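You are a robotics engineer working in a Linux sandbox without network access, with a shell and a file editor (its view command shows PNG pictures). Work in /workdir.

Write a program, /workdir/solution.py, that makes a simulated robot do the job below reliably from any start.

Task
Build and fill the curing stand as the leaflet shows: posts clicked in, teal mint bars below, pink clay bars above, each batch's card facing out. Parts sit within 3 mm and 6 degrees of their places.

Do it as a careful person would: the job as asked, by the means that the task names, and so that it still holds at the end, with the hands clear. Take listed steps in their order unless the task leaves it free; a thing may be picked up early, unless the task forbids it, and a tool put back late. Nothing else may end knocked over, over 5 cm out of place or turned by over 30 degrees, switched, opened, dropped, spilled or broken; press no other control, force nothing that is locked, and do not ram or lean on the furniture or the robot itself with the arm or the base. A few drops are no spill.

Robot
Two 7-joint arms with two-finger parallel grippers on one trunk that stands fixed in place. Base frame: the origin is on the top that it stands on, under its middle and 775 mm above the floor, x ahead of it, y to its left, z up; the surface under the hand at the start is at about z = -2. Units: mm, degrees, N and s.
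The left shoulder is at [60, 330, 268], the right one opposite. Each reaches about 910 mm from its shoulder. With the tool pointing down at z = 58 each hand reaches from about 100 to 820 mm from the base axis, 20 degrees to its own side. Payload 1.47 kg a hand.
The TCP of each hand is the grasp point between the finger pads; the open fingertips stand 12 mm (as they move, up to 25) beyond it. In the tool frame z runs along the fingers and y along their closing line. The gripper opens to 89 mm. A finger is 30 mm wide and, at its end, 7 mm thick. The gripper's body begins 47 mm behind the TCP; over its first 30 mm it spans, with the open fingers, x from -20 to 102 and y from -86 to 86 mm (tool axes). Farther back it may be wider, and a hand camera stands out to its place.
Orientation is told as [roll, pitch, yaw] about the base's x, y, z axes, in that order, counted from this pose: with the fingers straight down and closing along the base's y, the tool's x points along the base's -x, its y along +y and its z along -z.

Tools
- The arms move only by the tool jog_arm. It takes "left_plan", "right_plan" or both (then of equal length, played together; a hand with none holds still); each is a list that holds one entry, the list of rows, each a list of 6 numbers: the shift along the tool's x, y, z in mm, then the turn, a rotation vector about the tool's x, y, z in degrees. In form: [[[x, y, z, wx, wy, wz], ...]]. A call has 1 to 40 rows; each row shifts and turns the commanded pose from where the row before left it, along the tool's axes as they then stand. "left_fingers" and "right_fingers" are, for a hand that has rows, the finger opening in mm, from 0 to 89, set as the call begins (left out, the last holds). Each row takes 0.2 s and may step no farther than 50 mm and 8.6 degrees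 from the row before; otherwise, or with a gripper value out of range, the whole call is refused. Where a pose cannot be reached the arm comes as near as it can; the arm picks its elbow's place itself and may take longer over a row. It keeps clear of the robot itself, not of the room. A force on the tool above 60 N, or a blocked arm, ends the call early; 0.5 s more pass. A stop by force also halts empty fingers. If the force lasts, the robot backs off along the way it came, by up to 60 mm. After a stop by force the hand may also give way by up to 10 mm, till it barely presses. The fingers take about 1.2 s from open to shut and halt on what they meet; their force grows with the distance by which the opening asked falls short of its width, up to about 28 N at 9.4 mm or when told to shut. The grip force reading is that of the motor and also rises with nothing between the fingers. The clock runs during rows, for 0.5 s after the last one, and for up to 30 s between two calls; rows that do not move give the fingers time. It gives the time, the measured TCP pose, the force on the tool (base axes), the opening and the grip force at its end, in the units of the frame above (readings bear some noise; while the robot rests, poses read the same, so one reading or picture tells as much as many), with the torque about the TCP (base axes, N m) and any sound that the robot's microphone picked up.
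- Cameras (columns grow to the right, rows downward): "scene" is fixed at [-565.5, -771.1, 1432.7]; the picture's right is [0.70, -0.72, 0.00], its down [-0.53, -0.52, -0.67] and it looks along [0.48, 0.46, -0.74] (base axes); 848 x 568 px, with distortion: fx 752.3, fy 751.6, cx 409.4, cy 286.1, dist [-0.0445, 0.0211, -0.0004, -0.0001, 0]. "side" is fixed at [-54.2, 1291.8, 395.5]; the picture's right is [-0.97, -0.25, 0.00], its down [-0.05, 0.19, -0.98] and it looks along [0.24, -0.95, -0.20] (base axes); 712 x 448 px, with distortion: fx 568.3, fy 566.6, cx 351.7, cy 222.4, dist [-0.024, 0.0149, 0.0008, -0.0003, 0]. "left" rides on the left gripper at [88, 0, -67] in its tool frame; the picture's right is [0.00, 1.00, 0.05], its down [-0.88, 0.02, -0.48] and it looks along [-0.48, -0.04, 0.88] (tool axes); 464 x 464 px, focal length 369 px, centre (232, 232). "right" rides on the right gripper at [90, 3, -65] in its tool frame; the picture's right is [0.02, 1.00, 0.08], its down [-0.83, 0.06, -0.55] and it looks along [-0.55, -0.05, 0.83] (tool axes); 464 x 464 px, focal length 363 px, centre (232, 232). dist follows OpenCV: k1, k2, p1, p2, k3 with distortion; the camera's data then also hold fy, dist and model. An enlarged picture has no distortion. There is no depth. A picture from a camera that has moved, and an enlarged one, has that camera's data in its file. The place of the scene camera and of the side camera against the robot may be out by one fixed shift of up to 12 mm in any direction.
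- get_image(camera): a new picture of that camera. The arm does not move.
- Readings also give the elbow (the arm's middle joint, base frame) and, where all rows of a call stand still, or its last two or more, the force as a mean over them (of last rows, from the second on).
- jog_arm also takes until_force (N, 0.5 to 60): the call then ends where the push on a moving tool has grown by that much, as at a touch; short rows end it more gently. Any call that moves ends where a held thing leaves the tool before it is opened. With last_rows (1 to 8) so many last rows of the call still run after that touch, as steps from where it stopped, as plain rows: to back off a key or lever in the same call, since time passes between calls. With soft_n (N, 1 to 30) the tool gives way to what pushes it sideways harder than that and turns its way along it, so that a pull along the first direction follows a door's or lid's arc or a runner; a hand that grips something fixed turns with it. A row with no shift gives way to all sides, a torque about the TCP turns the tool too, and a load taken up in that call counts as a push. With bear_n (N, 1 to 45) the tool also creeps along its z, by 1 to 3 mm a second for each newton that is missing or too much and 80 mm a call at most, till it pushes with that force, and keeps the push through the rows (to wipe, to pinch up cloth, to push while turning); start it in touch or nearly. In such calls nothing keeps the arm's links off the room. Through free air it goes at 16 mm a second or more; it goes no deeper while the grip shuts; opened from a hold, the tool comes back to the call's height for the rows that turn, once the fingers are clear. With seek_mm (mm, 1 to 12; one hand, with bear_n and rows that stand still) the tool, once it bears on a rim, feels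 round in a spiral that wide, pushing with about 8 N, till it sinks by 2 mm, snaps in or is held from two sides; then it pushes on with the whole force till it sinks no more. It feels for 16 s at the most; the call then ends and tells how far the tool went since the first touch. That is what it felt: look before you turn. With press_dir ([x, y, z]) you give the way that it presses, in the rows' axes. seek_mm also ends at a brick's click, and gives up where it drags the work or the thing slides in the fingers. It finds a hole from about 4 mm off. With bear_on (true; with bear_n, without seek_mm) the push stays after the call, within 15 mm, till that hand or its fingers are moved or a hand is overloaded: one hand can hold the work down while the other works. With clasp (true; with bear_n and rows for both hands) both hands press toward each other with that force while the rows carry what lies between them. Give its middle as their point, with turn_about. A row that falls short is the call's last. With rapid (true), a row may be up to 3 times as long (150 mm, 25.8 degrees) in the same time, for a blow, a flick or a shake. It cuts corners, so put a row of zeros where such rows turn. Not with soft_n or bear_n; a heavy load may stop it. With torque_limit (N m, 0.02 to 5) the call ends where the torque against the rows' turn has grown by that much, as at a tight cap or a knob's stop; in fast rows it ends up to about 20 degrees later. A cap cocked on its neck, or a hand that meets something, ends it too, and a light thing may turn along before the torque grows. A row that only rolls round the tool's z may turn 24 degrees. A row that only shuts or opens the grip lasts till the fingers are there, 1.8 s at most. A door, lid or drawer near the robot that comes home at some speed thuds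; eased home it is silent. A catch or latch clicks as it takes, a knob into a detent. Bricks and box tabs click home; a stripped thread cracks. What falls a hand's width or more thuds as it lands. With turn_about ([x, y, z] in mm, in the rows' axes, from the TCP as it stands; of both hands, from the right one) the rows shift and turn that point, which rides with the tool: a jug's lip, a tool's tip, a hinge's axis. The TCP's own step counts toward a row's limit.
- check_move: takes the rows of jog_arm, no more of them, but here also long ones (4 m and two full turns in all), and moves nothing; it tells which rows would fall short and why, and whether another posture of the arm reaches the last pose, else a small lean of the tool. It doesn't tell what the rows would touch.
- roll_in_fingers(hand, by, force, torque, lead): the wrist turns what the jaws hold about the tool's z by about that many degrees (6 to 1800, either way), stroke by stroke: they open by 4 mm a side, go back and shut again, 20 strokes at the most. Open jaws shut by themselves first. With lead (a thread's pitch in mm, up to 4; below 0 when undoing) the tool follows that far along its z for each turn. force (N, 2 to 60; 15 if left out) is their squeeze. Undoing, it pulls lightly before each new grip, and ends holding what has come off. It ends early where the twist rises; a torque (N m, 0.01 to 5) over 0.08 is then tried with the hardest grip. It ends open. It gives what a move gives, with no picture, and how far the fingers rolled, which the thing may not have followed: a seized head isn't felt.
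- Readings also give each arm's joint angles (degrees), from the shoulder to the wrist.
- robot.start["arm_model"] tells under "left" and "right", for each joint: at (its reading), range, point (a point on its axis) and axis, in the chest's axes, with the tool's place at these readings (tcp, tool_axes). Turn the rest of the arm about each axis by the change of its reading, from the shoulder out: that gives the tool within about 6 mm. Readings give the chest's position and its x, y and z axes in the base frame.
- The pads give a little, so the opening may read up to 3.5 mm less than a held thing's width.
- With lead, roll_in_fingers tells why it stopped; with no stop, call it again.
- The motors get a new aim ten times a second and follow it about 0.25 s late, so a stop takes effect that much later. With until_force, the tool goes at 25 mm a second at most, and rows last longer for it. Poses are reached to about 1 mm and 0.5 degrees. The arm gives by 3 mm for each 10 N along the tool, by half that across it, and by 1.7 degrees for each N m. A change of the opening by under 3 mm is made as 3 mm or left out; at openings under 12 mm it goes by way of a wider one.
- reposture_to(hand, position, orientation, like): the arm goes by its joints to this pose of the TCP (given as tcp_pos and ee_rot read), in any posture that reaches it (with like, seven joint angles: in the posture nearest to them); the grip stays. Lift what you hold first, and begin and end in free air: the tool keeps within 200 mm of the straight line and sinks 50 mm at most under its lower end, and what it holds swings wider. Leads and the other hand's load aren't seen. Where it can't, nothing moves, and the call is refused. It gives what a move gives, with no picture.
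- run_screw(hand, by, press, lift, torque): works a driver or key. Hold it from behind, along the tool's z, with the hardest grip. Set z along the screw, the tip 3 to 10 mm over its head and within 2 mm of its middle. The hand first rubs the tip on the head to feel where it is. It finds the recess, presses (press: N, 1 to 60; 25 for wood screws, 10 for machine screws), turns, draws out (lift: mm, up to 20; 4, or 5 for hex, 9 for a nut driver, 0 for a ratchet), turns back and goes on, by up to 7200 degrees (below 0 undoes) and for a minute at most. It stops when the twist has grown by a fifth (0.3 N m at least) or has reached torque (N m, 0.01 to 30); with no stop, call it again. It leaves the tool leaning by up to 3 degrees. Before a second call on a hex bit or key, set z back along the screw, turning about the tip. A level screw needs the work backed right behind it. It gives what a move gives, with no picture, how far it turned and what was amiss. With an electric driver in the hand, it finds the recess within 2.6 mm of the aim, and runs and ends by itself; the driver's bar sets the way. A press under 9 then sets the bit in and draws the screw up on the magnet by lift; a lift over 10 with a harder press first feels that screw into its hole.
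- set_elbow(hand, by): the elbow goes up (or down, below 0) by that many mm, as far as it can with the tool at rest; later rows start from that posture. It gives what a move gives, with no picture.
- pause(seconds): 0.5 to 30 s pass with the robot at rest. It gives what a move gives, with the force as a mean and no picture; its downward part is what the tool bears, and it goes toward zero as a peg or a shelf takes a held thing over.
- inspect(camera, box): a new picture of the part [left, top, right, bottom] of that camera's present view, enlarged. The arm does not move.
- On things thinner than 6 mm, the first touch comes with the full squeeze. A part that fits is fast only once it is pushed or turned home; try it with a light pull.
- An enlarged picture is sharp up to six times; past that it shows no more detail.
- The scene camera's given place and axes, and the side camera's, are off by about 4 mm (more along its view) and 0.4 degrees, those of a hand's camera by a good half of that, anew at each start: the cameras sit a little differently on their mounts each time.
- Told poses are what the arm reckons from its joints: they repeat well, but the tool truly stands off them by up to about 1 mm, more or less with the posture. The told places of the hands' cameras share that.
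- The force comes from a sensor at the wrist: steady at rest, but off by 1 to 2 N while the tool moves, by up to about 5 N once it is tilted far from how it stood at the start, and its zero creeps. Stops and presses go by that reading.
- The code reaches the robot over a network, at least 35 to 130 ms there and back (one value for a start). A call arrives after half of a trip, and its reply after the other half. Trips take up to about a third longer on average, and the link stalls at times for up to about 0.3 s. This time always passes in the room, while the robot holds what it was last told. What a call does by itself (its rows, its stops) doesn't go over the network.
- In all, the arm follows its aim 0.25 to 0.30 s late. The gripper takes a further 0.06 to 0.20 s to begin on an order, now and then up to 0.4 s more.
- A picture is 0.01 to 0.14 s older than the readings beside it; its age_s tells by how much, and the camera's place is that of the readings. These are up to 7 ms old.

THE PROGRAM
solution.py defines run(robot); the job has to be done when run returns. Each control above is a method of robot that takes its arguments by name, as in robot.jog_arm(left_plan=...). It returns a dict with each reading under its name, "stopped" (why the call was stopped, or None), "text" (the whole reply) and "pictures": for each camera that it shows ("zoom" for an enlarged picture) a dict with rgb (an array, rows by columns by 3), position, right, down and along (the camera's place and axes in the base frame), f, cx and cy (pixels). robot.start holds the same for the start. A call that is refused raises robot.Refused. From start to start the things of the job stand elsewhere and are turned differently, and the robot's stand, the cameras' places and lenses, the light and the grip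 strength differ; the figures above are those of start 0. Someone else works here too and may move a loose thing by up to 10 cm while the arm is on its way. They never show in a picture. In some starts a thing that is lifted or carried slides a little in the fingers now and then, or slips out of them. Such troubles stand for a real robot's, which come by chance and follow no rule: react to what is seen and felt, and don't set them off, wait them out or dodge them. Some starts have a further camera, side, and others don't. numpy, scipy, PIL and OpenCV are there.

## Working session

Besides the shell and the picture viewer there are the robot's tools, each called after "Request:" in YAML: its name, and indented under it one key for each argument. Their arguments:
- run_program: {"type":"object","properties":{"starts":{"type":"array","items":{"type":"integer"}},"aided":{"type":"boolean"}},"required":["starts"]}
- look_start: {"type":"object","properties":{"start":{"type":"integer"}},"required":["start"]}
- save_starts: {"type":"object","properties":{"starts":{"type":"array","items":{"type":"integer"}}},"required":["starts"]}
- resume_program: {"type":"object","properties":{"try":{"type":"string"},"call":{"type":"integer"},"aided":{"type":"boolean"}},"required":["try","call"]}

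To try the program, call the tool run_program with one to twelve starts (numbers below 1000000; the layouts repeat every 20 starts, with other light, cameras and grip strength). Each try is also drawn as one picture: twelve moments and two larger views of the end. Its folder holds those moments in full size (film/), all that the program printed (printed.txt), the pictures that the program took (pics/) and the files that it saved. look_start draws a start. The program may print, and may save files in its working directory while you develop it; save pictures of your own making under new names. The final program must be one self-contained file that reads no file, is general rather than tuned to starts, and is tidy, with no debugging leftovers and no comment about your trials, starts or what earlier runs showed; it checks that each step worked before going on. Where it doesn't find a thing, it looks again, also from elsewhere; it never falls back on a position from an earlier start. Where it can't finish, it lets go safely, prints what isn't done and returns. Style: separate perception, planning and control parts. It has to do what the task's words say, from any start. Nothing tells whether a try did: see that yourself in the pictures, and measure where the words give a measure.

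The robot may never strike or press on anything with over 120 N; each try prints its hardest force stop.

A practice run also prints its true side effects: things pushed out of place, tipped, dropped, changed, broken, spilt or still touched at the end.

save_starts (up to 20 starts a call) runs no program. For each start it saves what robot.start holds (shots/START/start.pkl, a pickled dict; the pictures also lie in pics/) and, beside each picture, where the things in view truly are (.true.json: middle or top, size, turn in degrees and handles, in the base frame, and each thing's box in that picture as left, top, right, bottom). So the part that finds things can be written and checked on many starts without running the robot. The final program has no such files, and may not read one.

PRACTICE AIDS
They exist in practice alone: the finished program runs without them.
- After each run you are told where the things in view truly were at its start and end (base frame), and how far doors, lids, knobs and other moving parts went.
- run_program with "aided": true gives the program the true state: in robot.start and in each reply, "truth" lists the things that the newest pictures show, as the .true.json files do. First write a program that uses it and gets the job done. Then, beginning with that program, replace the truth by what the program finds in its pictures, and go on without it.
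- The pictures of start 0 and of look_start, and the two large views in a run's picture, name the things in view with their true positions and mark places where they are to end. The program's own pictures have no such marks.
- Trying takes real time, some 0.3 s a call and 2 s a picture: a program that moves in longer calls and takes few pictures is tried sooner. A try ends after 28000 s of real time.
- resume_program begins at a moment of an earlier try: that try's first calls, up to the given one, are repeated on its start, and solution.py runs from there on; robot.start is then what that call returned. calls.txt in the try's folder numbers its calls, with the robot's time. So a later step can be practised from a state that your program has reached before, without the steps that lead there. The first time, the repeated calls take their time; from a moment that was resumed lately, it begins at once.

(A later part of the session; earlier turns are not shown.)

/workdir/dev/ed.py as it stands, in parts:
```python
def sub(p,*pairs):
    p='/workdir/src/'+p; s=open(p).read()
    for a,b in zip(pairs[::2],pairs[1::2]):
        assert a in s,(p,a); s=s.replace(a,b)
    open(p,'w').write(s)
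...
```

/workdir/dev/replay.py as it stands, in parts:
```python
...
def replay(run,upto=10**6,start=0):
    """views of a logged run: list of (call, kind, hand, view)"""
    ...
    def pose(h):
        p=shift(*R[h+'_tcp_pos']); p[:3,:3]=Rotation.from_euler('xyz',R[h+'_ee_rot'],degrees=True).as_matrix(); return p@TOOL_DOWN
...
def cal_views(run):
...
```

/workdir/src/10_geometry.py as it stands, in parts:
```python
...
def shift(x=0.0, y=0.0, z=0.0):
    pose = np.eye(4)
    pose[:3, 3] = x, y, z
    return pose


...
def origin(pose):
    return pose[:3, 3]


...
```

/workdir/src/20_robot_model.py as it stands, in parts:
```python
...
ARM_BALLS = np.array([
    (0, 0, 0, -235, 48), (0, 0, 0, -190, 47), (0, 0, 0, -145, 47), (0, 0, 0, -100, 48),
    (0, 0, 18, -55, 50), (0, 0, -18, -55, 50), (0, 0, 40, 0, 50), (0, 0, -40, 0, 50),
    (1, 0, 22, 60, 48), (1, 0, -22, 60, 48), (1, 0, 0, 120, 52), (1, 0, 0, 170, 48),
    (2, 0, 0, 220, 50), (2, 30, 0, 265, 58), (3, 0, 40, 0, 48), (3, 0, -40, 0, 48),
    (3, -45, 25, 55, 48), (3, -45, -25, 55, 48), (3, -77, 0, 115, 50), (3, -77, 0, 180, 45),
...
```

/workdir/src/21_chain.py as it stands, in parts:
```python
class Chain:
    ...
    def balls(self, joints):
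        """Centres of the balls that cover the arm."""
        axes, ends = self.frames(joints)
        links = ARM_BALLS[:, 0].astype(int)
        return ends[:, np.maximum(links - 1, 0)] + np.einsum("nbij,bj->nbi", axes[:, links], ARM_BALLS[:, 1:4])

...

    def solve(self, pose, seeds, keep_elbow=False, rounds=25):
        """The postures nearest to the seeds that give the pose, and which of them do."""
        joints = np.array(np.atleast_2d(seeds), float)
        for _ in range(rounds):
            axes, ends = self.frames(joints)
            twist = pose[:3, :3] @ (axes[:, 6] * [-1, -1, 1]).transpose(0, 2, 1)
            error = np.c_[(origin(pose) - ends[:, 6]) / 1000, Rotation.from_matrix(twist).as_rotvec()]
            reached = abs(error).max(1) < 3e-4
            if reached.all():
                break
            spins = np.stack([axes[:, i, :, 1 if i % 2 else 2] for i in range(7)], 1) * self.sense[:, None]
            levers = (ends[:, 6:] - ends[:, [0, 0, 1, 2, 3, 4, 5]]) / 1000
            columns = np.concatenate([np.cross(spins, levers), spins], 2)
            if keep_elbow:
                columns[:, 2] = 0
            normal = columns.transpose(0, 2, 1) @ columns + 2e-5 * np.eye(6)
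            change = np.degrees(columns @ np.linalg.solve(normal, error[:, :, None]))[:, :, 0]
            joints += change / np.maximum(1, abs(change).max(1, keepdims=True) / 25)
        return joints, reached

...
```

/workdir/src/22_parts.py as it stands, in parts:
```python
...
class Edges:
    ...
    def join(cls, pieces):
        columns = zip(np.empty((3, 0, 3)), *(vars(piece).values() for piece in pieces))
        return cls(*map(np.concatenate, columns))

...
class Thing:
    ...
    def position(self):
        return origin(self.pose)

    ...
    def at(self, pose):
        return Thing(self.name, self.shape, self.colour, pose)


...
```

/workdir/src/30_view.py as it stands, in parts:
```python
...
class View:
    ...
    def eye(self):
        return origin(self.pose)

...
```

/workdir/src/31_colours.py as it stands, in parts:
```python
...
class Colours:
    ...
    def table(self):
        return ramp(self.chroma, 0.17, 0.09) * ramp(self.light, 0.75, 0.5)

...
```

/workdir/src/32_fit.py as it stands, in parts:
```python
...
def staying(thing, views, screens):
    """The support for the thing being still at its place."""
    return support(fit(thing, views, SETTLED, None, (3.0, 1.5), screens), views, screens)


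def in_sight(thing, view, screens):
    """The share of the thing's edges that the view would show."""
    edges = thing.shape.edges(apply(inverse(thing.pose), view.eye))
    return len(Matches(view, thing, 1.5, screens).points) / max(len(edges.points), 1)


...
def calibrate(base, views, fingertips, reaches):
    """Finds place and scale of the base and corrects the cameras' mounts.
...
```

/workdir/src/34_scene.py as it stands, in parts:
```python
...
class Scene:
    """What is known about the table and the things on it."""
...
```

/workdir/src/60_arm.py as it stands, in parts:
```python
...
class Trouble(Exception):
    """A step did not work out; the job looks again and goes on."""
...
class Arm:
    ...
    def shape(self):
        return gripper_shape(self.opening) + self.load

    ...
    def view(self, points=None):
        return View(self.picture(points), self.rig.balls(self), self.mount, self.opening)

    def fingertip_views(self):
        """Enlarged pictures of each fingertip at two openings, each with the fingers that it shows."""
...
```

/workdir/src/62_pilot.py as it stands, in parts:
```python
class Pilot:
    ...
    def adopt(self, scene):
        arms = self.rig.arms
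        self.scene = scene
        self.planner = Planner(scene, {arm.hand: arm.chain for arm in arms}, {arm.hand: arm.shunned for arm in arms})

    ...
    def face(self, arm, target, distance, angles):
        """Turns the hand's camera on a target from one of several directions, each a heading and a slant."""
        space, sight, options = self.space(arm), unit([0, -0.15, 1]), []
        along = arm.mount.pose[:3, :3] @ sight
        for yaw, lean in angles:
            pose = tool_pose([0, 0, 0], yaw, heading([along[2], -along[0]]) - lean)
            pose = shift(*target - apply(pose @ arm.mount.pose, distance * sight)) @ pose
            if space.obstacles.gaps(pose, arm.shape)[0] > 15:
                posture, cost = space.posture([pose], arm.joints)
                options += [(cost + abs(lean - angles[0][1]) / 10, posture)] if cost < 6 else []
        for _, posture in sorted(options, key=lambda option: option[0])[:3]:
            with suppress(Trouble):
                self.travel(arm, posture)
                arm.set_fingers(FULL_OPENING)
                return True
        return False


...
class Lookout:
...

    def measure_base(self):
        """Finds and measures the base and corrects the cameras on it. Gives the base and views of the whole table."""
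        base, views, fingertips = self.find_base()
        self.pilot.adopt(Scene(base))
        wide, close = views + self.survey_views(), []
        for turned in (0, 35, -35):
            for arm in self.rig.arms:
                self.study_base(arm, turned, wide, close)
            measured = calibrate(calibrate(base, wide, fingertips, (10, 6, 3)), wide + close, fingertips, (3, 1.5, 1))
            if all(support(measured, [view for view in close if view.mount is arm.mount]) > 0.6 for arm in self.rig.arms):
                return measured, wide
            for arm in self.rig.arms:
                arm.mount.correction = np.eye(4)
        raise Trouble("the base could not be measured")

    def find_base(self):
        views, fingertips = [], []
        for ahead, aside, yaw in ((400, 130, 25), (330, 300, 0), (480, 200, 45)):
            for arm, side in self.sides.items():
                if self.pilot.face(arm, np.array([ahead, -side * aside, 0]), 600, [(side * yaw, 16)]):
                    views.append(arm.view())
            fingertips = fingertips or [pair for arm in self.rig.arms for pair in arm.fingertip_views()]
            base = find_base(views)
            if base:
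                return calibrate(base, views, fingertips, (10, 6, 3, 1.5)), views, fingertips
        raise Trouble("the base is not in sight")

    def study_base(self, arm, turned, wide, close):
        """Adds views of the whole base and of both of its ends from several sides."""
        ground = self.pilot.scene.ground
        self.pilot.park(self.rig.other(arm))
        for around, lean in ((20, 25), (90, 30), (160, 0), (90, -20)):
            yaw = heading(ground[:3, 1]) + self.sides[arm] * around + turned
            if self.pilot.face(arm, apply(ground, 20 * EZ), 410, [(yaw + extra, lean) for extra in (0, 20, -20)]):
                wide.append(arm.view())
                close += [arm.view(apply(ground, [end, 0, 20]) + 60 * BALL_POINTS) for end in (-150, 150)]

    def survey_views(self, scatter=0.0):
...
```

View /workdir/v/a.png

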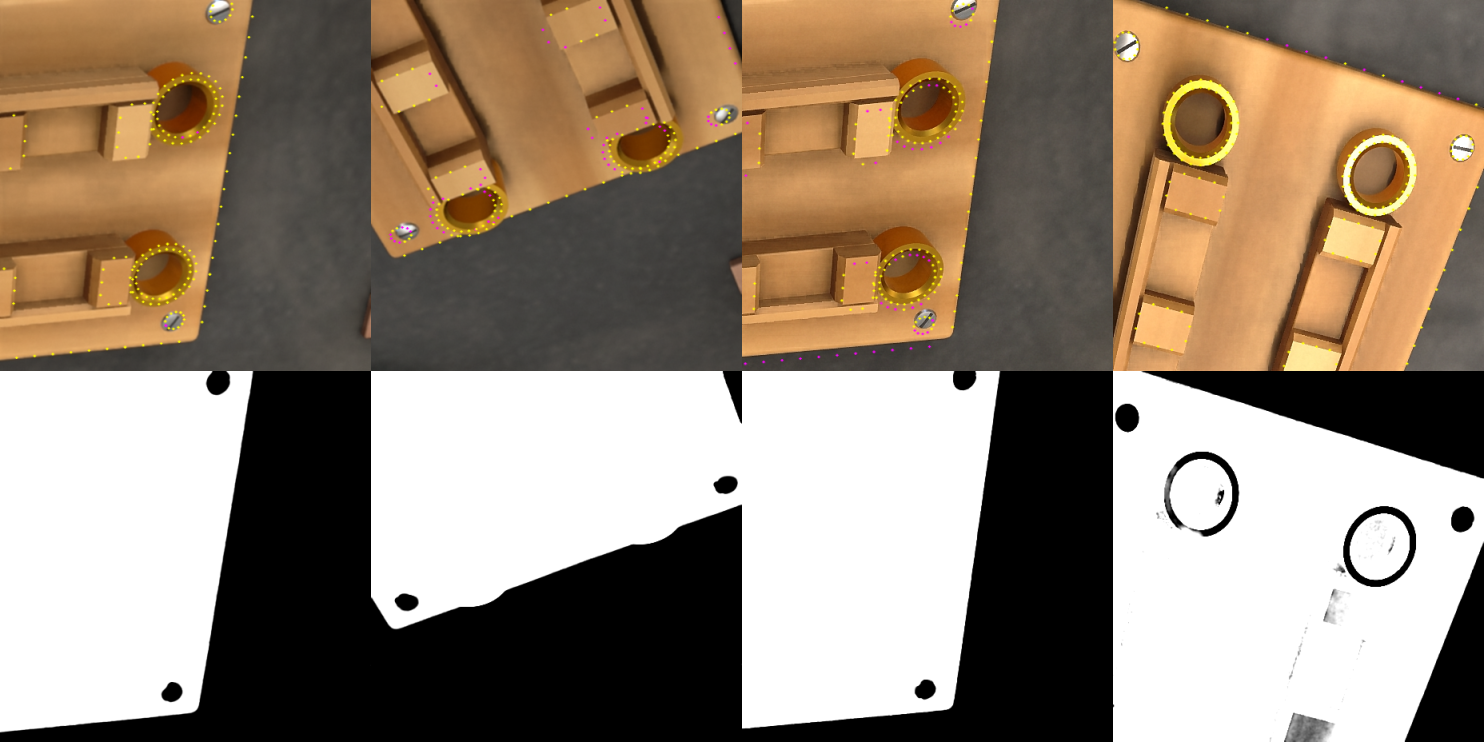

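```bash
cd /workdir && cat src/34_scene.py src/70_job.py
```

```text
# ======================================================================================
# Perception: the scene
# ======================================================================================

PARTS = {"upper shelf": (Shelf, "wood", 1), "mint bar": (Bar, "mint", 6), "clay bar": (Bar, "clay", 6),
         "post": (Post, "brown", 4), "mint card": (Card, "streak", 1), "clay card": (Card, "streak", 1)}


class Scene:
    """What is known about the table and the things on it."""

    def __init__(self, base):
        self.base, self.scale = base, base.shape.scale
        self.ground = base.pose @ shift(z=-Base.THICKNESS * self.scale[2])
        self.floor = origin(self.ground)[2]
        self.things, self.seated, self.cups, self.clutter = [], [], [], []
        self.last_seen, self.last_held = {}, {}
        # Until the table has been surveyed, the arms keep out of all space in which something may stand.
        self.table = Box.spanning(self.ground, (-900, -700, -40), (900, 400, 135))
        self.fixtures = [Box.spanning(self.ground, (-270, front, 0), (270, 400, top)) for front, top in ((130, 230), (190, 320))]
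        self.surroundings = [Box.spanning(self.ground, (-1500, 330, 0), (1500, 600, 1500))]

    def survey(self, views):
        self.table = find_table(views, self.ground)
        (left, _), (right, back) = self.extent
        self.surroundings = [Box.spanning(self.ground, (-1500, back, 0), (1500, back + 200, 1500))]
        self.surroundings += [Box.spanning(self.ground, (edge + np.sign(edge) * gap, -900, -100), (3 * edge, back, top))
                              for edge in (left, right) for gap, top in ((42, -22), (270, 160))]
        self.fixtures = find_leaflet(views, self.ground)
        self.find_missing(views)
        self.find_missing(views, tumbled=True)
        feet = [apply(inverse(self.ground) @ post.pose, -Post.LENGTH * self.scale * EZ) for post in self.named("post")
                if post.pose[2, 2] > 0.7]
        self.cups = [Box.spanning(self.ground @ shift(*foot[:2]), *Post.CUP * self.scale) for foot in feet]
        self.clutter = find_clutter(views, self.area(170), self.screens() + [cup.grown(10) for cup in self.cups])

    @property
    def extent(self):
        """The table's near left and far right corners in the ground frame."""
        return apply(inverse(self.ground), self.table.corners())[[0, -1], :2]

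    def named(self, name):
        return [thing for thing in self.things if thing.name == name]

    def seats(self, name):
        """The places that the leaflet shows for the parts of that name."""
        racks = self.named("upper shelf") if name.startswith("clay") else [self.base]
        points, depth = {Bar: (lattice(Rack.POCKETS, [0], [Rack.POCKET_FLOOR + Bar.HEIGHT / 2]), Rack.POCKET_DEPTH),
                         Card: (lattice([0], [Rack.SLOT_LINE], [Rack.SLOT_FLOOR]), Rack.SLOT_MOUTH - Rack.SLOT_FLOOR),
                         Post: (Rack.CORNERS + Post.LENGTH * EZ, Base.SOCKET_DEPTH),
                         Shelf: (lattice([0], [0], [Post.LENGTH]), Post.PIN_LENGTH)}[PARTS[name][0]]
        return [Seat(name, rack.pose @ shift(*point * self.scale), rack, depth * self.scale[2])
                for rack in racks for point in points]

    def missing(self):
        """How many things of each name have no known place."""
        counts = {name: count - len(self.named(name)) for name, (_, _, count) in PARTS.items()}
        return {name: count for name, count in counts.items() if count > 0}

    def obstacles(self, without=None):
        things = [self.base] + [thing for thing in self.things if thing is not without]
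        return Obstacles([self.table] + self.surroundings + self.fixtures + self.cups + self.clutter
                         + [box for thing in things for box in thing.boxes])

    @contextmanager
    def without(self, thing):
        """The scene as it would be if the thing were gone."""
        self.things.remove(thing)
        yield
        self.things.append(thing)

    def screens(self, without=None):
        things = [thing for thing in [self.base] + self.things if thing is not without]
        return self.fixtures + [box for thing in things for box in thing.screens]

    def area(self, height, around=None, rim=-12):
        """The space over the table, or over its part around a point."""
        low, high = self.extent + [[-rim], [rim]]
        if around is not None:
            middle = np.clip(apply(inverse(self.ground), around)[:2], low, high)
            low, high = np.maximum(low, middle - 230), np.minimum(high, middle + 230)
        return Box.spanning(self.ground, (*low, -4), (*high, height))

    def bears(self, thing):
        """Whether a thing rests on the table or on another thing, rather than in it or in the air."""
        height = thing.shape.underside(thing.pose) - self.floor
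        through_cup = thing.pose[2, 2] < 0.7 and overlap(thing.boxes, [Box(cup.pose, 0.4 * cup.size) for cup in self.cups]) > 0
        return height > -5 and not through_cup and (height < 20 or overlap(thing.boxes, self.screens(thing)) > -4)

    def find_missing(self, views, around=None, tumbled=False):
        for name, count in self.missing().items():
            shape, colour, _ = PARTS[name]
            kind = Thing(name, shape(self.scale), colour)
            if shape is Card and tumbled:
                self.find_fallen_card(kind, views, around)
            elif shape is Card:
                self.find_waiting_cards(views, around)
            elif tumbled:
                self.add(search(kind, views, self.area(260, around), None, self, count))
            else:
                floor = self.floor + shape.PERCH * self.scale[2]
                self.add(search(kind, views, self.area(shape.HEADROOM, around), floor, self, count))

    def find_waiting_cards(self, views, around):
        kind = Thing("card", WaitingCard(self.scale), "streak")
        names = [name for name in self.missing() if PARTS[name][0] is Card and name not in self.last_held]
        for found in search(kind, views, self.area(70, around), self.floor, self, len(names)) if names else []:
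            batch, pose = read_card(found, views, self.screens())
            if f"{batch} card" in names and not self.named(f"{batch} card"):
                self.add([Thing(f"{batch} card", found.shape, found.colour, pose)])

    def find_fallen_card(self, kind, views, around):
        """Looks for a card that has been in the fingers: upright, lying on the table, or anyhow."""
        lying, screens, rated = Thing(kind.name, LyingCard(self.scale), "card"), self.screens(), []
        floors = self.floor + np.array([0, 5, 11, 18, 28, 118]) * self.scale[2]
        for sought, floor in [(kind, floor) for floor in floors] + [(lying, self.floor), (lying, None)]:
            if kind.name in self.last_held and (floor is not None or not rated):
                for found in search(sought, views, self.area(260, around, 25), floor, self, 1):
                    batch, pose = read_card(found, views, screens, self.last_held[kind.name])
                    rating = support(found, views, screens)
                    if f"{batch} card" == kind.name or (not batch and pose[2, 1] > 0.7 and rating > 0.8):
                        rated.append((rating, (lying if abs(pose[2, 1]) > 0.7 else kind).at(pose)))
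        self.add(best_apart(rated, screens, 0.5)[:1])

    def add(self, things):
        """Notes things that were found, and drops the clutter that they had been taken for."""
        self.things += things
        for thing in things:
            self.clutter = [box for box in self.clutter if np.linalg.norm((origin(box.pose) - thing.middle)[:2]) > 30]

    def is_roofed(self, thing):
        """Whether a thing is part of the stand and has the upper shelf over it."""
        return thing in self.seated and any(shelf in self.seated and thing.position[2] < shelf.position[2] + 2
                                            for shelf in self.named("upper shelf") if shelf is not thing)

    def confirm(self, thing, views, needed=0.5):
        """Updates the place of a thing that the views should show, or forgets it if it is not there."""
        screens = self.screens(thing)
        views = [view for view in views if in_sight(thing, view, screens) > 0.3]
        if len(views) < 1 + (thing in self.seated) or self.is_roofed(thing):
            return
        rating, fitted = best_fit(thing, views, screens, (thing.shape.RESTING, LOOSE if len(views) > 1 else ASKEW))
        if thing in self.seated:
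            in_place = staying(thing, views, screens)
            if in_place > 0.45 or (rating < max(in_place + 0.4, 0.7) and presence(thing, views) > -0.2):
                return
            self.seated.remove(thing)
        if rating < needed:
            self.lose(thing)
        elif rating > 0.45:
            thing.pose = fitted.pose

    def lose(self, thing):
        self.things.remove(thing)
        self.last_seen[thing.name] = thing.position
        if thing.name in self.last_held:
            self.last_held[thing.name] = thing.pose

    def take(self, thing):
        """Notes that a thing has left its place."""
        if isinstance(thing.shape, WaitingCard):
            self.fixtures += [box.moved(thing.pose) for box in thing.shape.block_walls]
        shape, thing.colour, _ = PARTS[thing.name]
        thing.shape, self.last_held[thing.name] = shape(self.scale), thing.pose
        thing.times_taken += 1
        self.things.remove(thing)


# ======================================================================================
# Control: the job
# ======================================================================================

STEPS = ("mint bar", "mint card", "post", "upper shelf", "clay bar", "clay card")
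CHECKED_STEPS = ("post", "clay card")
ARM_ERROR = np.array([0.8, 0.8, 0.1, 0.02, 0.02, 0.15])


class Transfer:
    """Takes one thing with one arm and sets it down."""

    def __init__(self, pilot, picking):
        self.pilot, self.scene, self.planner = pilot, pilot.scene, pilot.planner
        self.arm = pilot.rig.arm(picking.hand)
        self.picking, self.thing, self.width = picking, picking.thing, picking.width
        self.held = inverse(picking.reach.tool) @ self.thing.lifted
        self.opening = min(self.width + 2 * handling(self.thing).taking, FULL_OPENING)

    def carry_out(self, needed):
        """Where the thing slips out, that place is noted for the search."""
        arm, thing = self.arm, self.thing
        try:
            self.take_and_put(needed)
        except Slip:
            self.scene.last_seen[thing.name], self.scene.last_held[thing.name] = origin(arm.pose), arm.pose @ self.held
            arm.slide(raised(arm.aim, 40), stride=10)
            raise Trouble(f"the {thing.name} slipped out of the fingers") from None

    def take_and_put(self, needed):
        """If the thing does not go into a seat, it is set on a free spot, back where it was, or else right below."""
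        thing, placing = self.thing, None
        try:
            self.take(needed)
            former = Seat(thing.name, thing.pose, depth=self.picking.seats[0].depth)
            placing = first(map(self.put, itertools.chain([self.picking.seats], self.planner.free_seats(thing), [[former]])))
        finally:
            if self.arm.load:
                self.leave(placing.goal if placing else self.put_down_here())

    def take(self, needed):
        """Grips the thing and lifts it. Its edges must have the needed support in the pictures."""
        arm, thing = self.arm, self.thing
        self.pilot.park(self.pilot.rig.other(arm))
        views = self.side_views()
        self.pilot.hover(arm, self.picking.reach, self.opening)
        tool, rating = self.approach(views, needed)
        if not self.is_between_fingers(tool, rating - 0.12):
            arm.slide(backed_off(tool, HOVER), stride=15)
            tool, _ = self.approach([], max(needed, rating - 0.15))
        if not arm.is_at(tool, 3.5) or not self.grip():
            arm.set_fingers(self.opening)
            arm.slide(backed_off(tool, HOVER), stride=15)
            arm.shunned.append(self.picking.reach.posture)
            self.scene.lose(thing)
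            raise Trouble(f"the fingers did not get hold of the {thing.name}")
        self.scene.take(thing)
        self.hold(inverse(nudge(step_between(tool, arm.pose) * [1, 0, 1, 0, 1, 0])) @ self.held)
        step = self.planner.sidestep(thing)
        if step is not None:
            arm.slide(step @ arm.aim, stride=7)
        arm.back_off(HOVER, gently=20)

    def side_views(self):
        """A card is looked at from the side as well, since the hand that grips it sees it edge on."""
        thing, facing = self.thing, heading(self.thing.pose[:3, 1])
        angles = [(facing + turned, 35) for turned in (0, 180, 40, -40, 140, -140)]
        looking = isinstance(thing.shape, Card) and self.pilot.face(self.arm, thing.middle, 270, angles)
        return [self.arm.view()] if looking else []

    def approach(self, views, needed):
        """Looks at the thing and its neighbours and lowers the open fingers. Gives the grip and the edges' support."""
        thing, scene, views = self.thing, self.scene, views + [self.arm.view()]
        for other in [other for other in scene.things if np.linalg.norm(other.position - thing.position) < 110]:
            if other not in scene.seated:
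                scene.confirm(other, views, needed if other is thing else 0.35)
        if thing not in scene.things:
            raise Trouble(f"the {thing.name} is not where it was")
        tool = thing.lifted @ inverse(self.held)
        if not np.isfinite(self.planner.tightness([tool], self.opening, scene.obstacles(thing), 0.0)[0]):
            raise Trouble(f"there is no room for that grip on the {thing.name}")
        self.arm.slide(tool, stride=5, until_force=6)
        return tool, support(thing, views, scene.screens(thing))

    def is_between_fingers(self, tool, needed):
        return self.arm.is_at(tool, 3.5) and staying(self.thing, [self.arm.view()], self.scene.screens(self.thing)) > needed

    def grip(self):
        self.arm.set_fingers(0)
        return max(self.width - 5, 0.6) < self.arm.opening < self.width + 3

    def hold(self, held):
        self.held = held
        self.arm.load, self.arm.least_opening = self.thing.at(held).boxes, max(self.width - 6, 0.6)

    def check_hold(self, view):
        """Sees how the thing sits in the fingers, and tells whether that is about as before."""
        pads = view.tool @ shift(z=fingertip_depth(self.width) - 10)
        held = inverse(view.tool) @ fit_in_hand(self.thing.at(view.tool @ self.held), view, self.scene.screens(), pads).pose
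        change = step_between(self.held, held)
        self.hold(held)
        return abs(change).max() < 6

    def put(self, seats):
        """Brings the thing into one of the seats and gives the placing, or None if it does not go in."""
        arm, thing = self.arm, self.thing
        for _ in range(4):
            placing = self.planner.placing(arm.hand, thing, self.held, self.width, seats)
            if placing is None:
                break
            seat, goal = placing.seat, placing.goal
            elsewhere = [other for other in seats if np.linalg.norm(origin(other.pose) - origin(seat.pose)) > 1]
            if not self.carry(placing.reach):
                seats = elsewhere or seats
                continue
            view = arm.view()
            if self.check_hold(view):
                if seat.rack:
                    screens = self.scene.screens(seat.rack) + thing.at(view.tool @ self.held).screens
                    seen = fit(seat.rack, [view], ARM_ERROR, shift(*origin(goal)), (2.5, 1.5), screens)
                    goal = seen.pose @ inverse(seat.rack.pose) @ goal
                seating = SEATING[type(thing.shape)] if seat.depth else set_down
                if seating(arm, thing, self.held, goal @ inverse(self.held), seat.depth):
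                    return placing
                seats = seats if seat.depth else elsewhere
            arm.back_off(HOVER - height_over(arm, placing.reach.tool), gently=20)
        return None

    def carry(self, reach):
        """Brings the thing over its place and tells whether that worked."""
        over = backed_off(reach.tool, LOOK)
        with suppress(Trouble):
            self.pilot.travel(self.arm, reach.posture)
            self.arm.slide(over, stride=14, rest=1)
        return self.arm.is_at(over, 4.0)

    def put_down_here(self):
        """Lowers the thing onto whatever is under it and gives its pose there."""
        arm = self.arm
        arm.slide(raised(arm.aim, self.scene.floor - origin(arm.pose)[2]), stride=5, until_force=4)
        return arm.pose @ self.held

    def leave(self, pose):
        arm, thing = self.arm, self.thing
        arm.load, thing.pose = [], pose
        arm.set_fingers(self.width + 2 * handling(thing).leaving)
        self.scene.things.append(thing)
        arm.back_off(HOVER, gently=28)
        # A post in its socket is checked by touch, when it is pressed home.
        if not any(isinstance(thing.shape, Post) and seat.misfit(thing) < 1 for seat in self.scene.seats(thing.name)):
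            self.scene.confirm(thing, [arm.view()])


def draw(pilot, stroke, needed):
    """Sets the fingertips on or around a thing and draws it over the table, if its edges have the needed support."""
    arm, scene, thing, tool = pilot.rig.arm(stroke.hand), pilot.scene, stroke.thing, stroke.reach.tool
    pilot.hover(arm, stroke.reach, stroke.opening)
    scene.confirm(thing, [arm.view()], needed)
    if thing not in scene.things or np.linalg.norm(thing.position - origin(stroke.start)) > 2 * StrokePlanner.PLAY:
        raise Trouble(f"the {thing.name} is not where it was")
    if arm.touch(tool):
        end = raised(stroke.end, height_over(arm, tool))
        beyond = shift(*StrokePlanner.PLAY * unit(origin(stroke.end) - origin(tool))) @ end
        arm.jog([arm.STILL] * 3 + arm.rows_through([beyond, beyond, end], 8, 3), bear_n=5, until_force=18)
        thing.pose = shift(*(origin(arm.pose) - origin(end))[:2]) @ stroke.goal
    arm.back_off(HOVER, gently=14)
    scene.last_held[thing.name] = thing.pose
    scene.confirm(thing, [arm.view()], 0.6)


class Job:
    """Works through the leaflet's steps."""
    MOST_TROUBLES = 12

    def __init__(self, robot):
        self.rig = Rig(robot)
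        self.pilot = Pilot(self.rig)
        self.lookout = Lookout(self.pilot)
        self.scene, self.busy_hand = None, HANDS[1]

    def left_to_do(self):
        seated = [thing.name for thing in self.scene.seated] if self.scene else []
        return {name: PARTS[name][2] - seated.count(name) for name in STEPS if seated.count(name) < PARTS[name][2]}

    def work(self):
        self.scene = self.lookout.get_to_know()
        troubles, fewest = 0, np.inf
        while self.left_to_do() and troubles < self.MOST_TROUBLES:
            try:
                self.step(troubles)
            except (Trouble, self.rig.robot.Refused) as trouble:
                print(f"Looking again: {trouble}.")
                troubles += 0.5
            left = sum(self.left_to_do().values())
            troubles, fewest = (0, left) if left < fewest else (troubles + 0.5, fewest)

    def step(self, troubles):
        """Moves one thing. After troubles, the choices vary and a poorer sight of a thing will do."""
        scene, name = self.scene, next(iter(self.left_to_do()))
        self.lookout.find_missing(None if self.open_work(name)[0] else name)
        self.tick_off(name)
        loose, seats = self.open_work(name)
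        if name == next(iter(self.left_to_do()), None):
            if not loose:
                raise Trouble(f"a {name} is nowhere to be seen")
            move = self.pilot.planner.next_move(loose, seats, self.busy_hand, whim=max(troubles - 1, 0))
            if not move:
                scene.lose(loose[0])
                raise Trouble(f"there is no way to take the {name}")
            self.busy_hand, self.rig.clicked = move.hand, False
            needed = max(0.6 - 0.08 * troubles, 0.3)
            if isinstance(move, Stroke):
                draw(self.pilot, move, needed)
            else:
                Transfer(self.pilot, move).carry_out(needed)
            self.tick_off(name)
        if name in CHECKED_STEPS and name not in self.left_to_do():
            self.lookout.look_around(scene.base.position)

    def open_work(self, name):
        """The loose parts of that name, and their empty seats."""
        scene = self.scene
        seats = [seat for seat in scene.seats(name)
                 if not any(thing.name == name and seat.misfit(thing) < 3 for thing in scene.seated)]
        return [thing for thing in scene.named(name) if thing not in scene.seated], seats

    def tick_off(self, name):
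        """Notes the parts that are seen in their seats; a post must also have clicked, and a card stand upright."""
        for thing, seat in itertools.product(*self.open_work(name)):
            for _ in range(3 if isinstance(thing.shape, Card) else 0):
                askew = seat.misfit(thing) >= 1 or angle_between(thing.pose[:3, 2], EZ) > 3.5
                if thing in self.scene.things and seat.misfit(thing) < 3.5 and askew:
                    self.straighten(thing, seat)
            if thing in self.scene.things and seat.misfit(thing) < 1:
                if isinstance(thing.shape, Post):
                    self.press_home(thing)
                self.scene.seated.append(thing)

    def touch(self, thing, point, yaws):
        """Sets shut fingertips on a point of a thing. Gives the arm and the pose in which it should have touched."""
        plan = self.pilot.planner.pressing(thing, point, yaws, self.busy_hand)
        if plan is None:
            raise Trouble(f"there is no way to press on the {thing.name}")
        self.busy_hand, reach = plan
        arm = self.rig.arm(self.busy_hand)
        self.pilot.hover(arm, reach, 0)
        arm.touch(reach.tool)
        return arm, reach.tool

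    def press_home(self, post):
        """Presses on the post's pin until it clicks or goes no deeper."""
        rig = self.rig
        if not rig.clicked:
            yaws = heading(-rig.arm(self.busy_hand).pose[:3, 0]) + np.array(sorted(range(-150, 181, 30), key=abs))
            arm, tool = self.touch(post, apply(post.pose, Post.PIN_LENGTH * post.shape.scale * EZ), yaws)
            press(arm, 47, lambda: rig.clicked or height_over(arm, tool) < -8)
            height = height_over(arm, tool)
            arm.slide(raised(tool, LOOK))
            if not rig.clicked and not -8 < height < 3:
                self.scene.lose(post)
                raise Trouble("the post did not click in")
        rig.clicked = False

    def straighten(self, card, seat):
        """Draws the upper edge of a card that leans in its slot over its foot."""
        across, top = seat.pose[:3, 1], apply(card.pose, Card.HEIGHT * card.shape.scale * EZ)
        arm, _ = self.touch(card, top - 9 * across, heading(across) + np.array([0, 180]))
        way = across * np.clip((card.position - top) @ across, -5.5, 5.5)
        arm.jog(arm.rows_through([raised(arm.aim, -1), shift(*way - EZ) @ arm.aim, shift(*way + 3 * EZ) @ arm.aim], 1))
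        arm.back_off(HOVER, gently=7)
        card.pose = seat.pose
        self.scene.confirm(card, [arm.view()])


def run(robot):
    job = Job(robot)
    try:
        job.work()
    except Exception as trouble:
        print(f"Stopping: {trouble}.")
    for arm in job.rig.arms if job.pilot.planner else []:
        with suppress(Trouble, robot.Refused):
            job.pilot.park(arm)
    left = ", ".join(f"{count} x {name}" for name, count in job.left_to_do().items())
    print(f"Not done: {left}." if left else "The stand is built and filled.")
```

```bash
cd /workdir && cp -r src src_bak7 && cat dev/ed.py && python3 - <<'E'
exec(open('/workdir/dev/ed.py').read())
s=open('/workdir/src/62_pilot.py').read()
a=s.index('    def measure_base(self):'); b=s.index('    def study_base(')
s=s[:a]+'''    def measure_base(self):
        """Finds and measures the base and corrects the cameras on it. Gives the base and views of the whole table."""
        base, views = self.find_base()
        self.pilot.adopt(Scene(base))
        fingertips = [pair for arm in self.rig.arms for pair in arm.fingertip_views()]
        wide, close = views + self.survey_views(), []
        for turned in (0, 35, -35):
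            base = find_base(wide) or base
            self.pilot.adopt(Scene(base))
            for arm in self.rig.arms:
                arm.mount.correction = np.eye(4)
                self.study_base(arm, turned, wide, close)
            measured = calibrate(calibrate(base, wide, fingertips, (10, 6, 3)), wide + close, fingertips, (3, 1.5, 1))
            if all(is_borne_out(measured, [view for view in close if view.mount is arm.mount]) for arm in self.rig.arms):
                return measured, wide
        raise Trouble("the base could not be measured")

    def find_base(self):
        """Looks over the table until the whole base has been in sight. Gives its rough place, and the views."""
        base, views = None, []
        for ahead, aside, yaw in ((400, 130, 25), (330, 300, 0), (480, 200, 45)):
            for arm, side in self.sides.items():
                if self.pilot.face(arm, np.array([ahead, -side * aside, 0]), 600, [(side * yaw, 16)]):
                    views.append(arm.view())
            base = find_base(views) or base
            if base and any(in_sight(base, view, []) > 0.85 for view in views):
                break
        if base is None:
            raise Trouble("the base is not in sight")
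        return base, views

'''+s[b:]
s=s.replace('''                options += [(cost + abs(lean - angles[0][1]) / 10, posture)] if cost < 6 else []
''','''                if cost < 6:
                    in_the_way = arm.chain.obstructs(posture, origin(pose @ arm.mount.pose), target)
                    options.append((cost + abs(lean - angles[0][1]) / 10 + 8 * in_the_way, posture))
''')
open('/workdir/src/62_pilot.py','w').write(s)
s=open('/workdir/src/21_chain.py').read()
s=s.replace('''    def solve(self, pose, seeds''','''    def obstructs(self, joints, eye, target):
        """Whether the arm in that posture stands in the way of a look at the target."""
        line = np.linspace(eye, target, 12)[3:, None]
        return (np.linalg.norm(line - self.balls(joints)[0], axis=2) < ARM_BALLS[:, 4] + 45).any()

    def solve(self, pose, seeds''')
open('/workdir/src/21_chain.py','w').write(s)
s=open('/workdir/src/32_fit.py').read()
s=s.replace('''def in_sight(thing, view, screens):''','''def is_borne_out(thing, views):
    """Whether the views confirm a thing well, each allowing for its own small error of place."""
    return sum(staying(thing, [view], []) for view in views) > 0.7 * len(views)


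def in_sight(thing, view, screens):''')
open('/workdir/src/32_fit.py','w').write(s)
E
cat > dev/t_cal3.py <<'E'
exec(open('/workdir/dev/replay.py').read())
for run in ['038_start47','041_start202','041_start205','038_start52','040_start200']:
    wide,close,tips,mounts=cal_views(run)
    if len(wide)>20: wide=wide[:18]; close=[v for v in close if v.call<wide[-1].call+3]
    out=[]; r=find_base(wide); t=time.process_time()
    for dx in (0,25,45):
        for m in mounts.values(): m.correction=np.eye(4)
        b=calibrate(calibrate(r.at(r.pose@shift(x=dx)),wide,tips,(10,6,3)),wide+close,tips,(3,1.5,1))
        out.append('%s %.3f %.3f [%.2f %.2f]'%(b.position.round(1),b.shape.scale[0],b.shape.scale[2],*[np.mean([staying(b,[v],[]) for v in close if v.mount is m]) for m in mounts.values()]))
    b=find_base(wide[:1])
    print(run,' | '.join(out),'%.1fs'%(time.process_time()-t),b and in_sight(b,wide[0],[]),flush=True)
E
python3 dev/t_cal3.py
```

```text
def sub(p,*pairs):
    p='/workdir/src/'+p; s=open(p).read()
    for a,b in zip(pairs[::2],pairs[1::2]):
        assert a in s,(p,a); s=s.replace(a,b)
    open(p,'w').write(s)
def between(p,a,b,new):
    p='/workdir/src/'+p; s=open(p).read(); i=s.index(a); j=s.index(b,i) if b else len(s); open(p,'w').write(s[:i]+new+s[j:])
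038_start47 [502.6  43.   13. ] 0.995 0.990 [0.93 0.93] | [503.7  22.    8.9] 1.008 0.895 [0.32 0.36] | [503.1  -0.3  13.6] 0.991 0.942 [0.26 0.32] 6.4s 0.9967741935483871
041_start202 [495.   39.5   8. ] 1.011 1.089 [0.93 0.91] | [496.2  19.1   9.6] 1.009 0.972 [0.37 0.39] | [497.9  -4.6   8.2] 1.008 1.083 [0.34 0.37] 7.1s 0.9919354838709677
041_start205 [414.2 191.7  12.3] 0.922 0.913 [0.93 0.92] | [413.1 172.1  14.4] 0.921 0.803 [0.46 0.41] | [412.6 151.4  12.5] 0.918 0.903 [0.53 0.41] 6.4s 0.8741721854304636
038_start52 [436.  -72.1   7.6] 0.935 0.996 [0.94 0.93] | [433.5 -91.4   9.9] 0.930 0.886 [0.36 0.36] | [ 431.5 -112.2    7.9] 0.931 0.993 [0.28 0.31] 7.2s 0.9917218543046358
040_start200 [389.9  51.3  11.3] 0.901 1.027 [0.94 0.92] | [388.9  30.3   6.5] 0.925 0.721 [0.30 0.37] | [387.9  10.8   8.9] 0.908 1.079 [0.26 0.33] 7.0s 0.9966887417218543
```

```bash
cd /workdir && python3 - <<'E'
exec(open('/workdir/dev/ed.py').read())
sub('62_pilot.py','if base and any(in_sight(base, view, []) > 0.85 for view in views):','if base and len(views) > 1 and any(in_sight(base, view, []) > 0.9 for view in views):')
E
for r in 218 214 201; do echo == $r; grep -v "close \|rack \|touch " runs/041_start$r/printed.txt | awk '/X DROP/{p=14} p>0{print; p--}' | cut -c1-150 | head -48; done
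```

```text
== 218
X DROP mint bar [ 0.  -0.   6.7] 144
   TROUBLE 148 the mint bar slipped out of the fingers
Looking again: the mint bar slipped out of the fingers.
   fit9 update clay bar 4 0.79 [-0.1  0.3 -0.7  0.1 -0.   0.4] 
   fit10 update post 4 0.72 [-0.2 -0.  -0.3  0.   0.   8.5] 
   fit11 update mint bar 4 0.85 [-0.1  0.5 -1.4 -0.   0.  -0.2] 
   fit12 update mint bar 4 0.81 [-0.2 -1.   0.3  0.  -0.   0.3] 
  saved s013
  searched 4 [487.6   1.9  37.7] False missing {'mint bar': 1}
  searched 4 [487.6   1.9  37.7] True missing {}
TAKE mint bar left [261. 345.  26.] w25 slant 10 cost 6.0 call 164 t 255.0 real 343
   fit14 approach mint bar 1 0.91 [-0.  -0.2  0.3  0.  -0.1 -0.3] err [0.4 0.4 0.3] tilt 0
X DROP mint bar [ 6.5  6.1 40. ] 175
   !! jog_arm 176 None ['heard: thud']
   TROUBLE 179 the mint bar slipped out of the fingers
Looking again: the mint bar slipped out of the fingers.
   fit15 update clay bar 4 0.88 [ 0.1  0.1 -0.1  0.1 -0.1 -0.3] 
   fit16 update mint bar 4 0.77 [ 0.1  0.6 -1.   0.   0.   0. ] 
   fit17 update mint bar 4 0.88 [-0.3 -0.7  1.1  0.1  0.   0.1] 
   fit18 update mint bar 4 0.85 [-0.1 -0.1  0.8  0.   0.1  0.3] 
  saved s019
  searched 4 [499.7 -81.2  37.7] False missing {'mint bar': 1}
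  searched 4 [499.7 -81.2  37.7] True missing {}
TAKE mint bar right [219. 232.  26.] w70 slant 0 cost 2.4 call 197 t 318.9 real 408
   fit20 approach mint bar 1 0.88 [ 0.4 -0.1 -0.2  0.  -0.1 -0.1] err [-0.5  0.9 -0.5] tilt 0
   fit21 approach mint bar 1 0.86 [ 0.7  0.  -0.1  0.  -0.1  0.1] err [ 0.   0.9 -0.2] tilt 0
== 214
X DROP mint bar [ 7.8 -2.9 40. ] 181
   TROUBLE 185 the mint bar slipped out of the fingers
Looking again: the mint bar slipped out of the fingers.
   fit18 update clay bar 4 0.82 [-0.4 -0.1  0.6  0.1  0.1 -0.2] 
   fit19 update post 4 0.83 [ -0.2  -0.4   0.2  -0.1  -0.1 -12.6] 
   fit20 update post 4 0.88 [-0.1 -0.4 -0.6  0.1 -0.1  6.4] 
   fit21 update mint bar 4 0.81 [ 0.3 -0.1 -0.7 -0.   0.   0.2] 
   fit22 update mint bar 4 0.75 [ 0.2 -0.2  0.2  0.1 -0.  -0.1] 
   fit23 update mint bar 4 0.77 [ 0.   0.8 -0.1  0.1  0.  -0.6] 
  saved s024
  searched 4 [401.1  30.4  37.9] False missing {'mint bar': 1}
  searched 4 [401.1  30.4  37.9] True missing {}
TAKE mint bar left [372. 359.  10.] w69 slant 42 cost 18.5 call 199 t 311.8 real 398
   fit25 approach mint bar 1 0.93 [ 0.2 -0.  -0.1 -0.3  0.  -0. ] err [-0.3 -0.1 -0.3] tilt 90
X DROP mint bar [ 1.1  1.1 40. ] 235
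   TROUBLE 239 the mint bar slipped out of the fingers
Looking again: the mint bar slipped out of the fingers.
   fit29 update clay bar 4 0.83 [-0.1  0.2 -0.8  0.   0.   0.1] 
   fit30 update post 4 0.82 [ 0.3 -0.1 -1.3  0.   0.  21.8] 
   fit31 update mint bar 4 0.82 [ 0.4 -0.8 -0.4 -0.1  0.1  0.4] 
   fit32 update mint bar 4 0.75 [-0.1  0.5 -1.2  0.1  0.2 -0.5] 
   fit33 update mint bar 4 0.84 [ 0.2 -0.5  0.4 -0.   0.   0.2] 
   fit34 update mint bar 4 0.78 [ 0.2  0.7 -0.4  0.1  0.  -0.4] 
   fit35 update mint bar 4 0.86 [-0.4 -0.  -0.  -0.1 -0.1  0. ] 
  saved s036
  searched 4 [407.2  73.6  37.9] False missing {'mint bar': 1}
  searched 4 [407.2  73.6  37.9] True missing {}
TAKE mint bar right [408. -52.  19.] w54 slant 13 cost 6.0 call 257 t 411.6 real 505
X DROP post [  0.   -0.  -13.5] 372
   TROUBLE 376 the post slipped out of the fingers
Looking again: the post slipped out of the fingers.
   fit54 update post 4 0.89 [-0.5  0.3 -1.8 -0.1  0.  22.2] 
   fit55 update mint bar 4 0.72 [ 0.7 -1.1 -1.3  0.  -0.1  0.3] 
   fit56 update mint bar 4 0.79 [-0.2 -0.3 -0.5  0.1  0.1 -0.4] 
   fit57 update mint bar 4 0.71 [ 0.8 -1.  -0.1  0.  -0.2  0.8] 
   fit58 update mint bar 4 0.73 [-0.4  0.2 -0.5 -0.1  0.3 -0.7] 
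   fit59 update mint card 4 0.76 [ 1.  -0.5  0.2 -1.7 -0.4 -0.8] 
  saved s060
  searched 4 [440.9 288.3  37.9] False missing {'post': 1}
  searched 4 [440.9 288.3  37.9] True missing {'post': 1}
   fit61 update upper shelf 5 0.87 [-0.   0.4  1.   0.1 -0.1  0. ] 
   fit62 update clay bar 6 0.91 [-0.5 -0.  -0.4  0.   0.   0.8] 
== 201
X DROP mint bar [-25.2 -35.6  40. ] 110
   TROUBLE 114 the mint bar slipped out of the fingers
Looking again: the mint bar slipped out of the fingers.
   fit2 update clay bar 4 0.89 [-0.1 -0.4  0.6 -0.  -0.1 -0.3] 
   fit3 update clay bar 4 0.77 [-0.6 -0.1 -0.6  0.1  0.1  0.4] 
   fit4 update post 4 0.84 [ 0.6  0.3  0.8  0.3 -0.1 26.3] 
  saved s005
  searched 4 [424.2 103.9  30.7] False missing {'mint bar': 1}
  searched 4 [424.2 103.9  30.7] True missing {}
TAKE mint bar left [369. 452.  20.] w26 slant 0 cost 0.0 call 130 t 197.5 real 260
   fit6 approach mint bar 1 0.92 [-0.1 -0.   0.6  0.1  0.1 -0.1] err [-0.   2.2 -0.1] tilt 0
   fit7 approach mint card 1 0.87 [-0.1  0.7  0.8  1.5  0.   0. ] err [ 0.9  1.9 -1. ] tilt 0
   fit8 put mint bar 1 0.91 [-0.2 -0.6 -0.6  0.8  0.2 -0.1] err [ 1.6  0.6 -1.3] tilt 0
   seat True [-0.1  0.2  0.2  0.1 -0.4  0.1] F [0.1 0.2 0.3]
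X DROP mint bar [ 6.  -2.9 40. ] 234
   TROUBLE 238 the mint bar slipped out of the fingers
Looking again: the mint bar slipped out of the fingers.
   fit23 update clay bar 4 0.81 [ 0.3 -0.2 -0.3 -0.  -0.2 -0.3] 
   fit24 update clay bar 4 0.82 [-0.1  0.2 -1.4  0.1 -0.  -0.4] 
   fit25 update mint bar 4 0.80 [-0.1 -0.4 -0.3  7.2 10.8 -3.2] 
   fit26 update mint bar 4 0.86 [-0.6  0.7 -1.3  0.   0.2 -0.3] 
   fit27 update mint bar 4 0.92 [ 0.4 -1.  -0.8 -0.1  0.2  0.1] 
   fit28 update mint bar 4 0.80 [-0.   2.3 -0.3 -0.  -0.1 -0.7] 
   fit29 update mint bar 4 0.61 [-0.4 -0.3 -0.  -0.1 -0.  -0.2] 
  saved s030
  searched 4 [444.9  46.6  30.7] False missing {'mint bar': 1}
  searched 4 [444.9  46.6  30.7] True missing {'mint bar': 1}
   fit31 update upper shelf 4 0.80 [-0.7  0.1  1.4  0.  -0.1 -0. ] 
```

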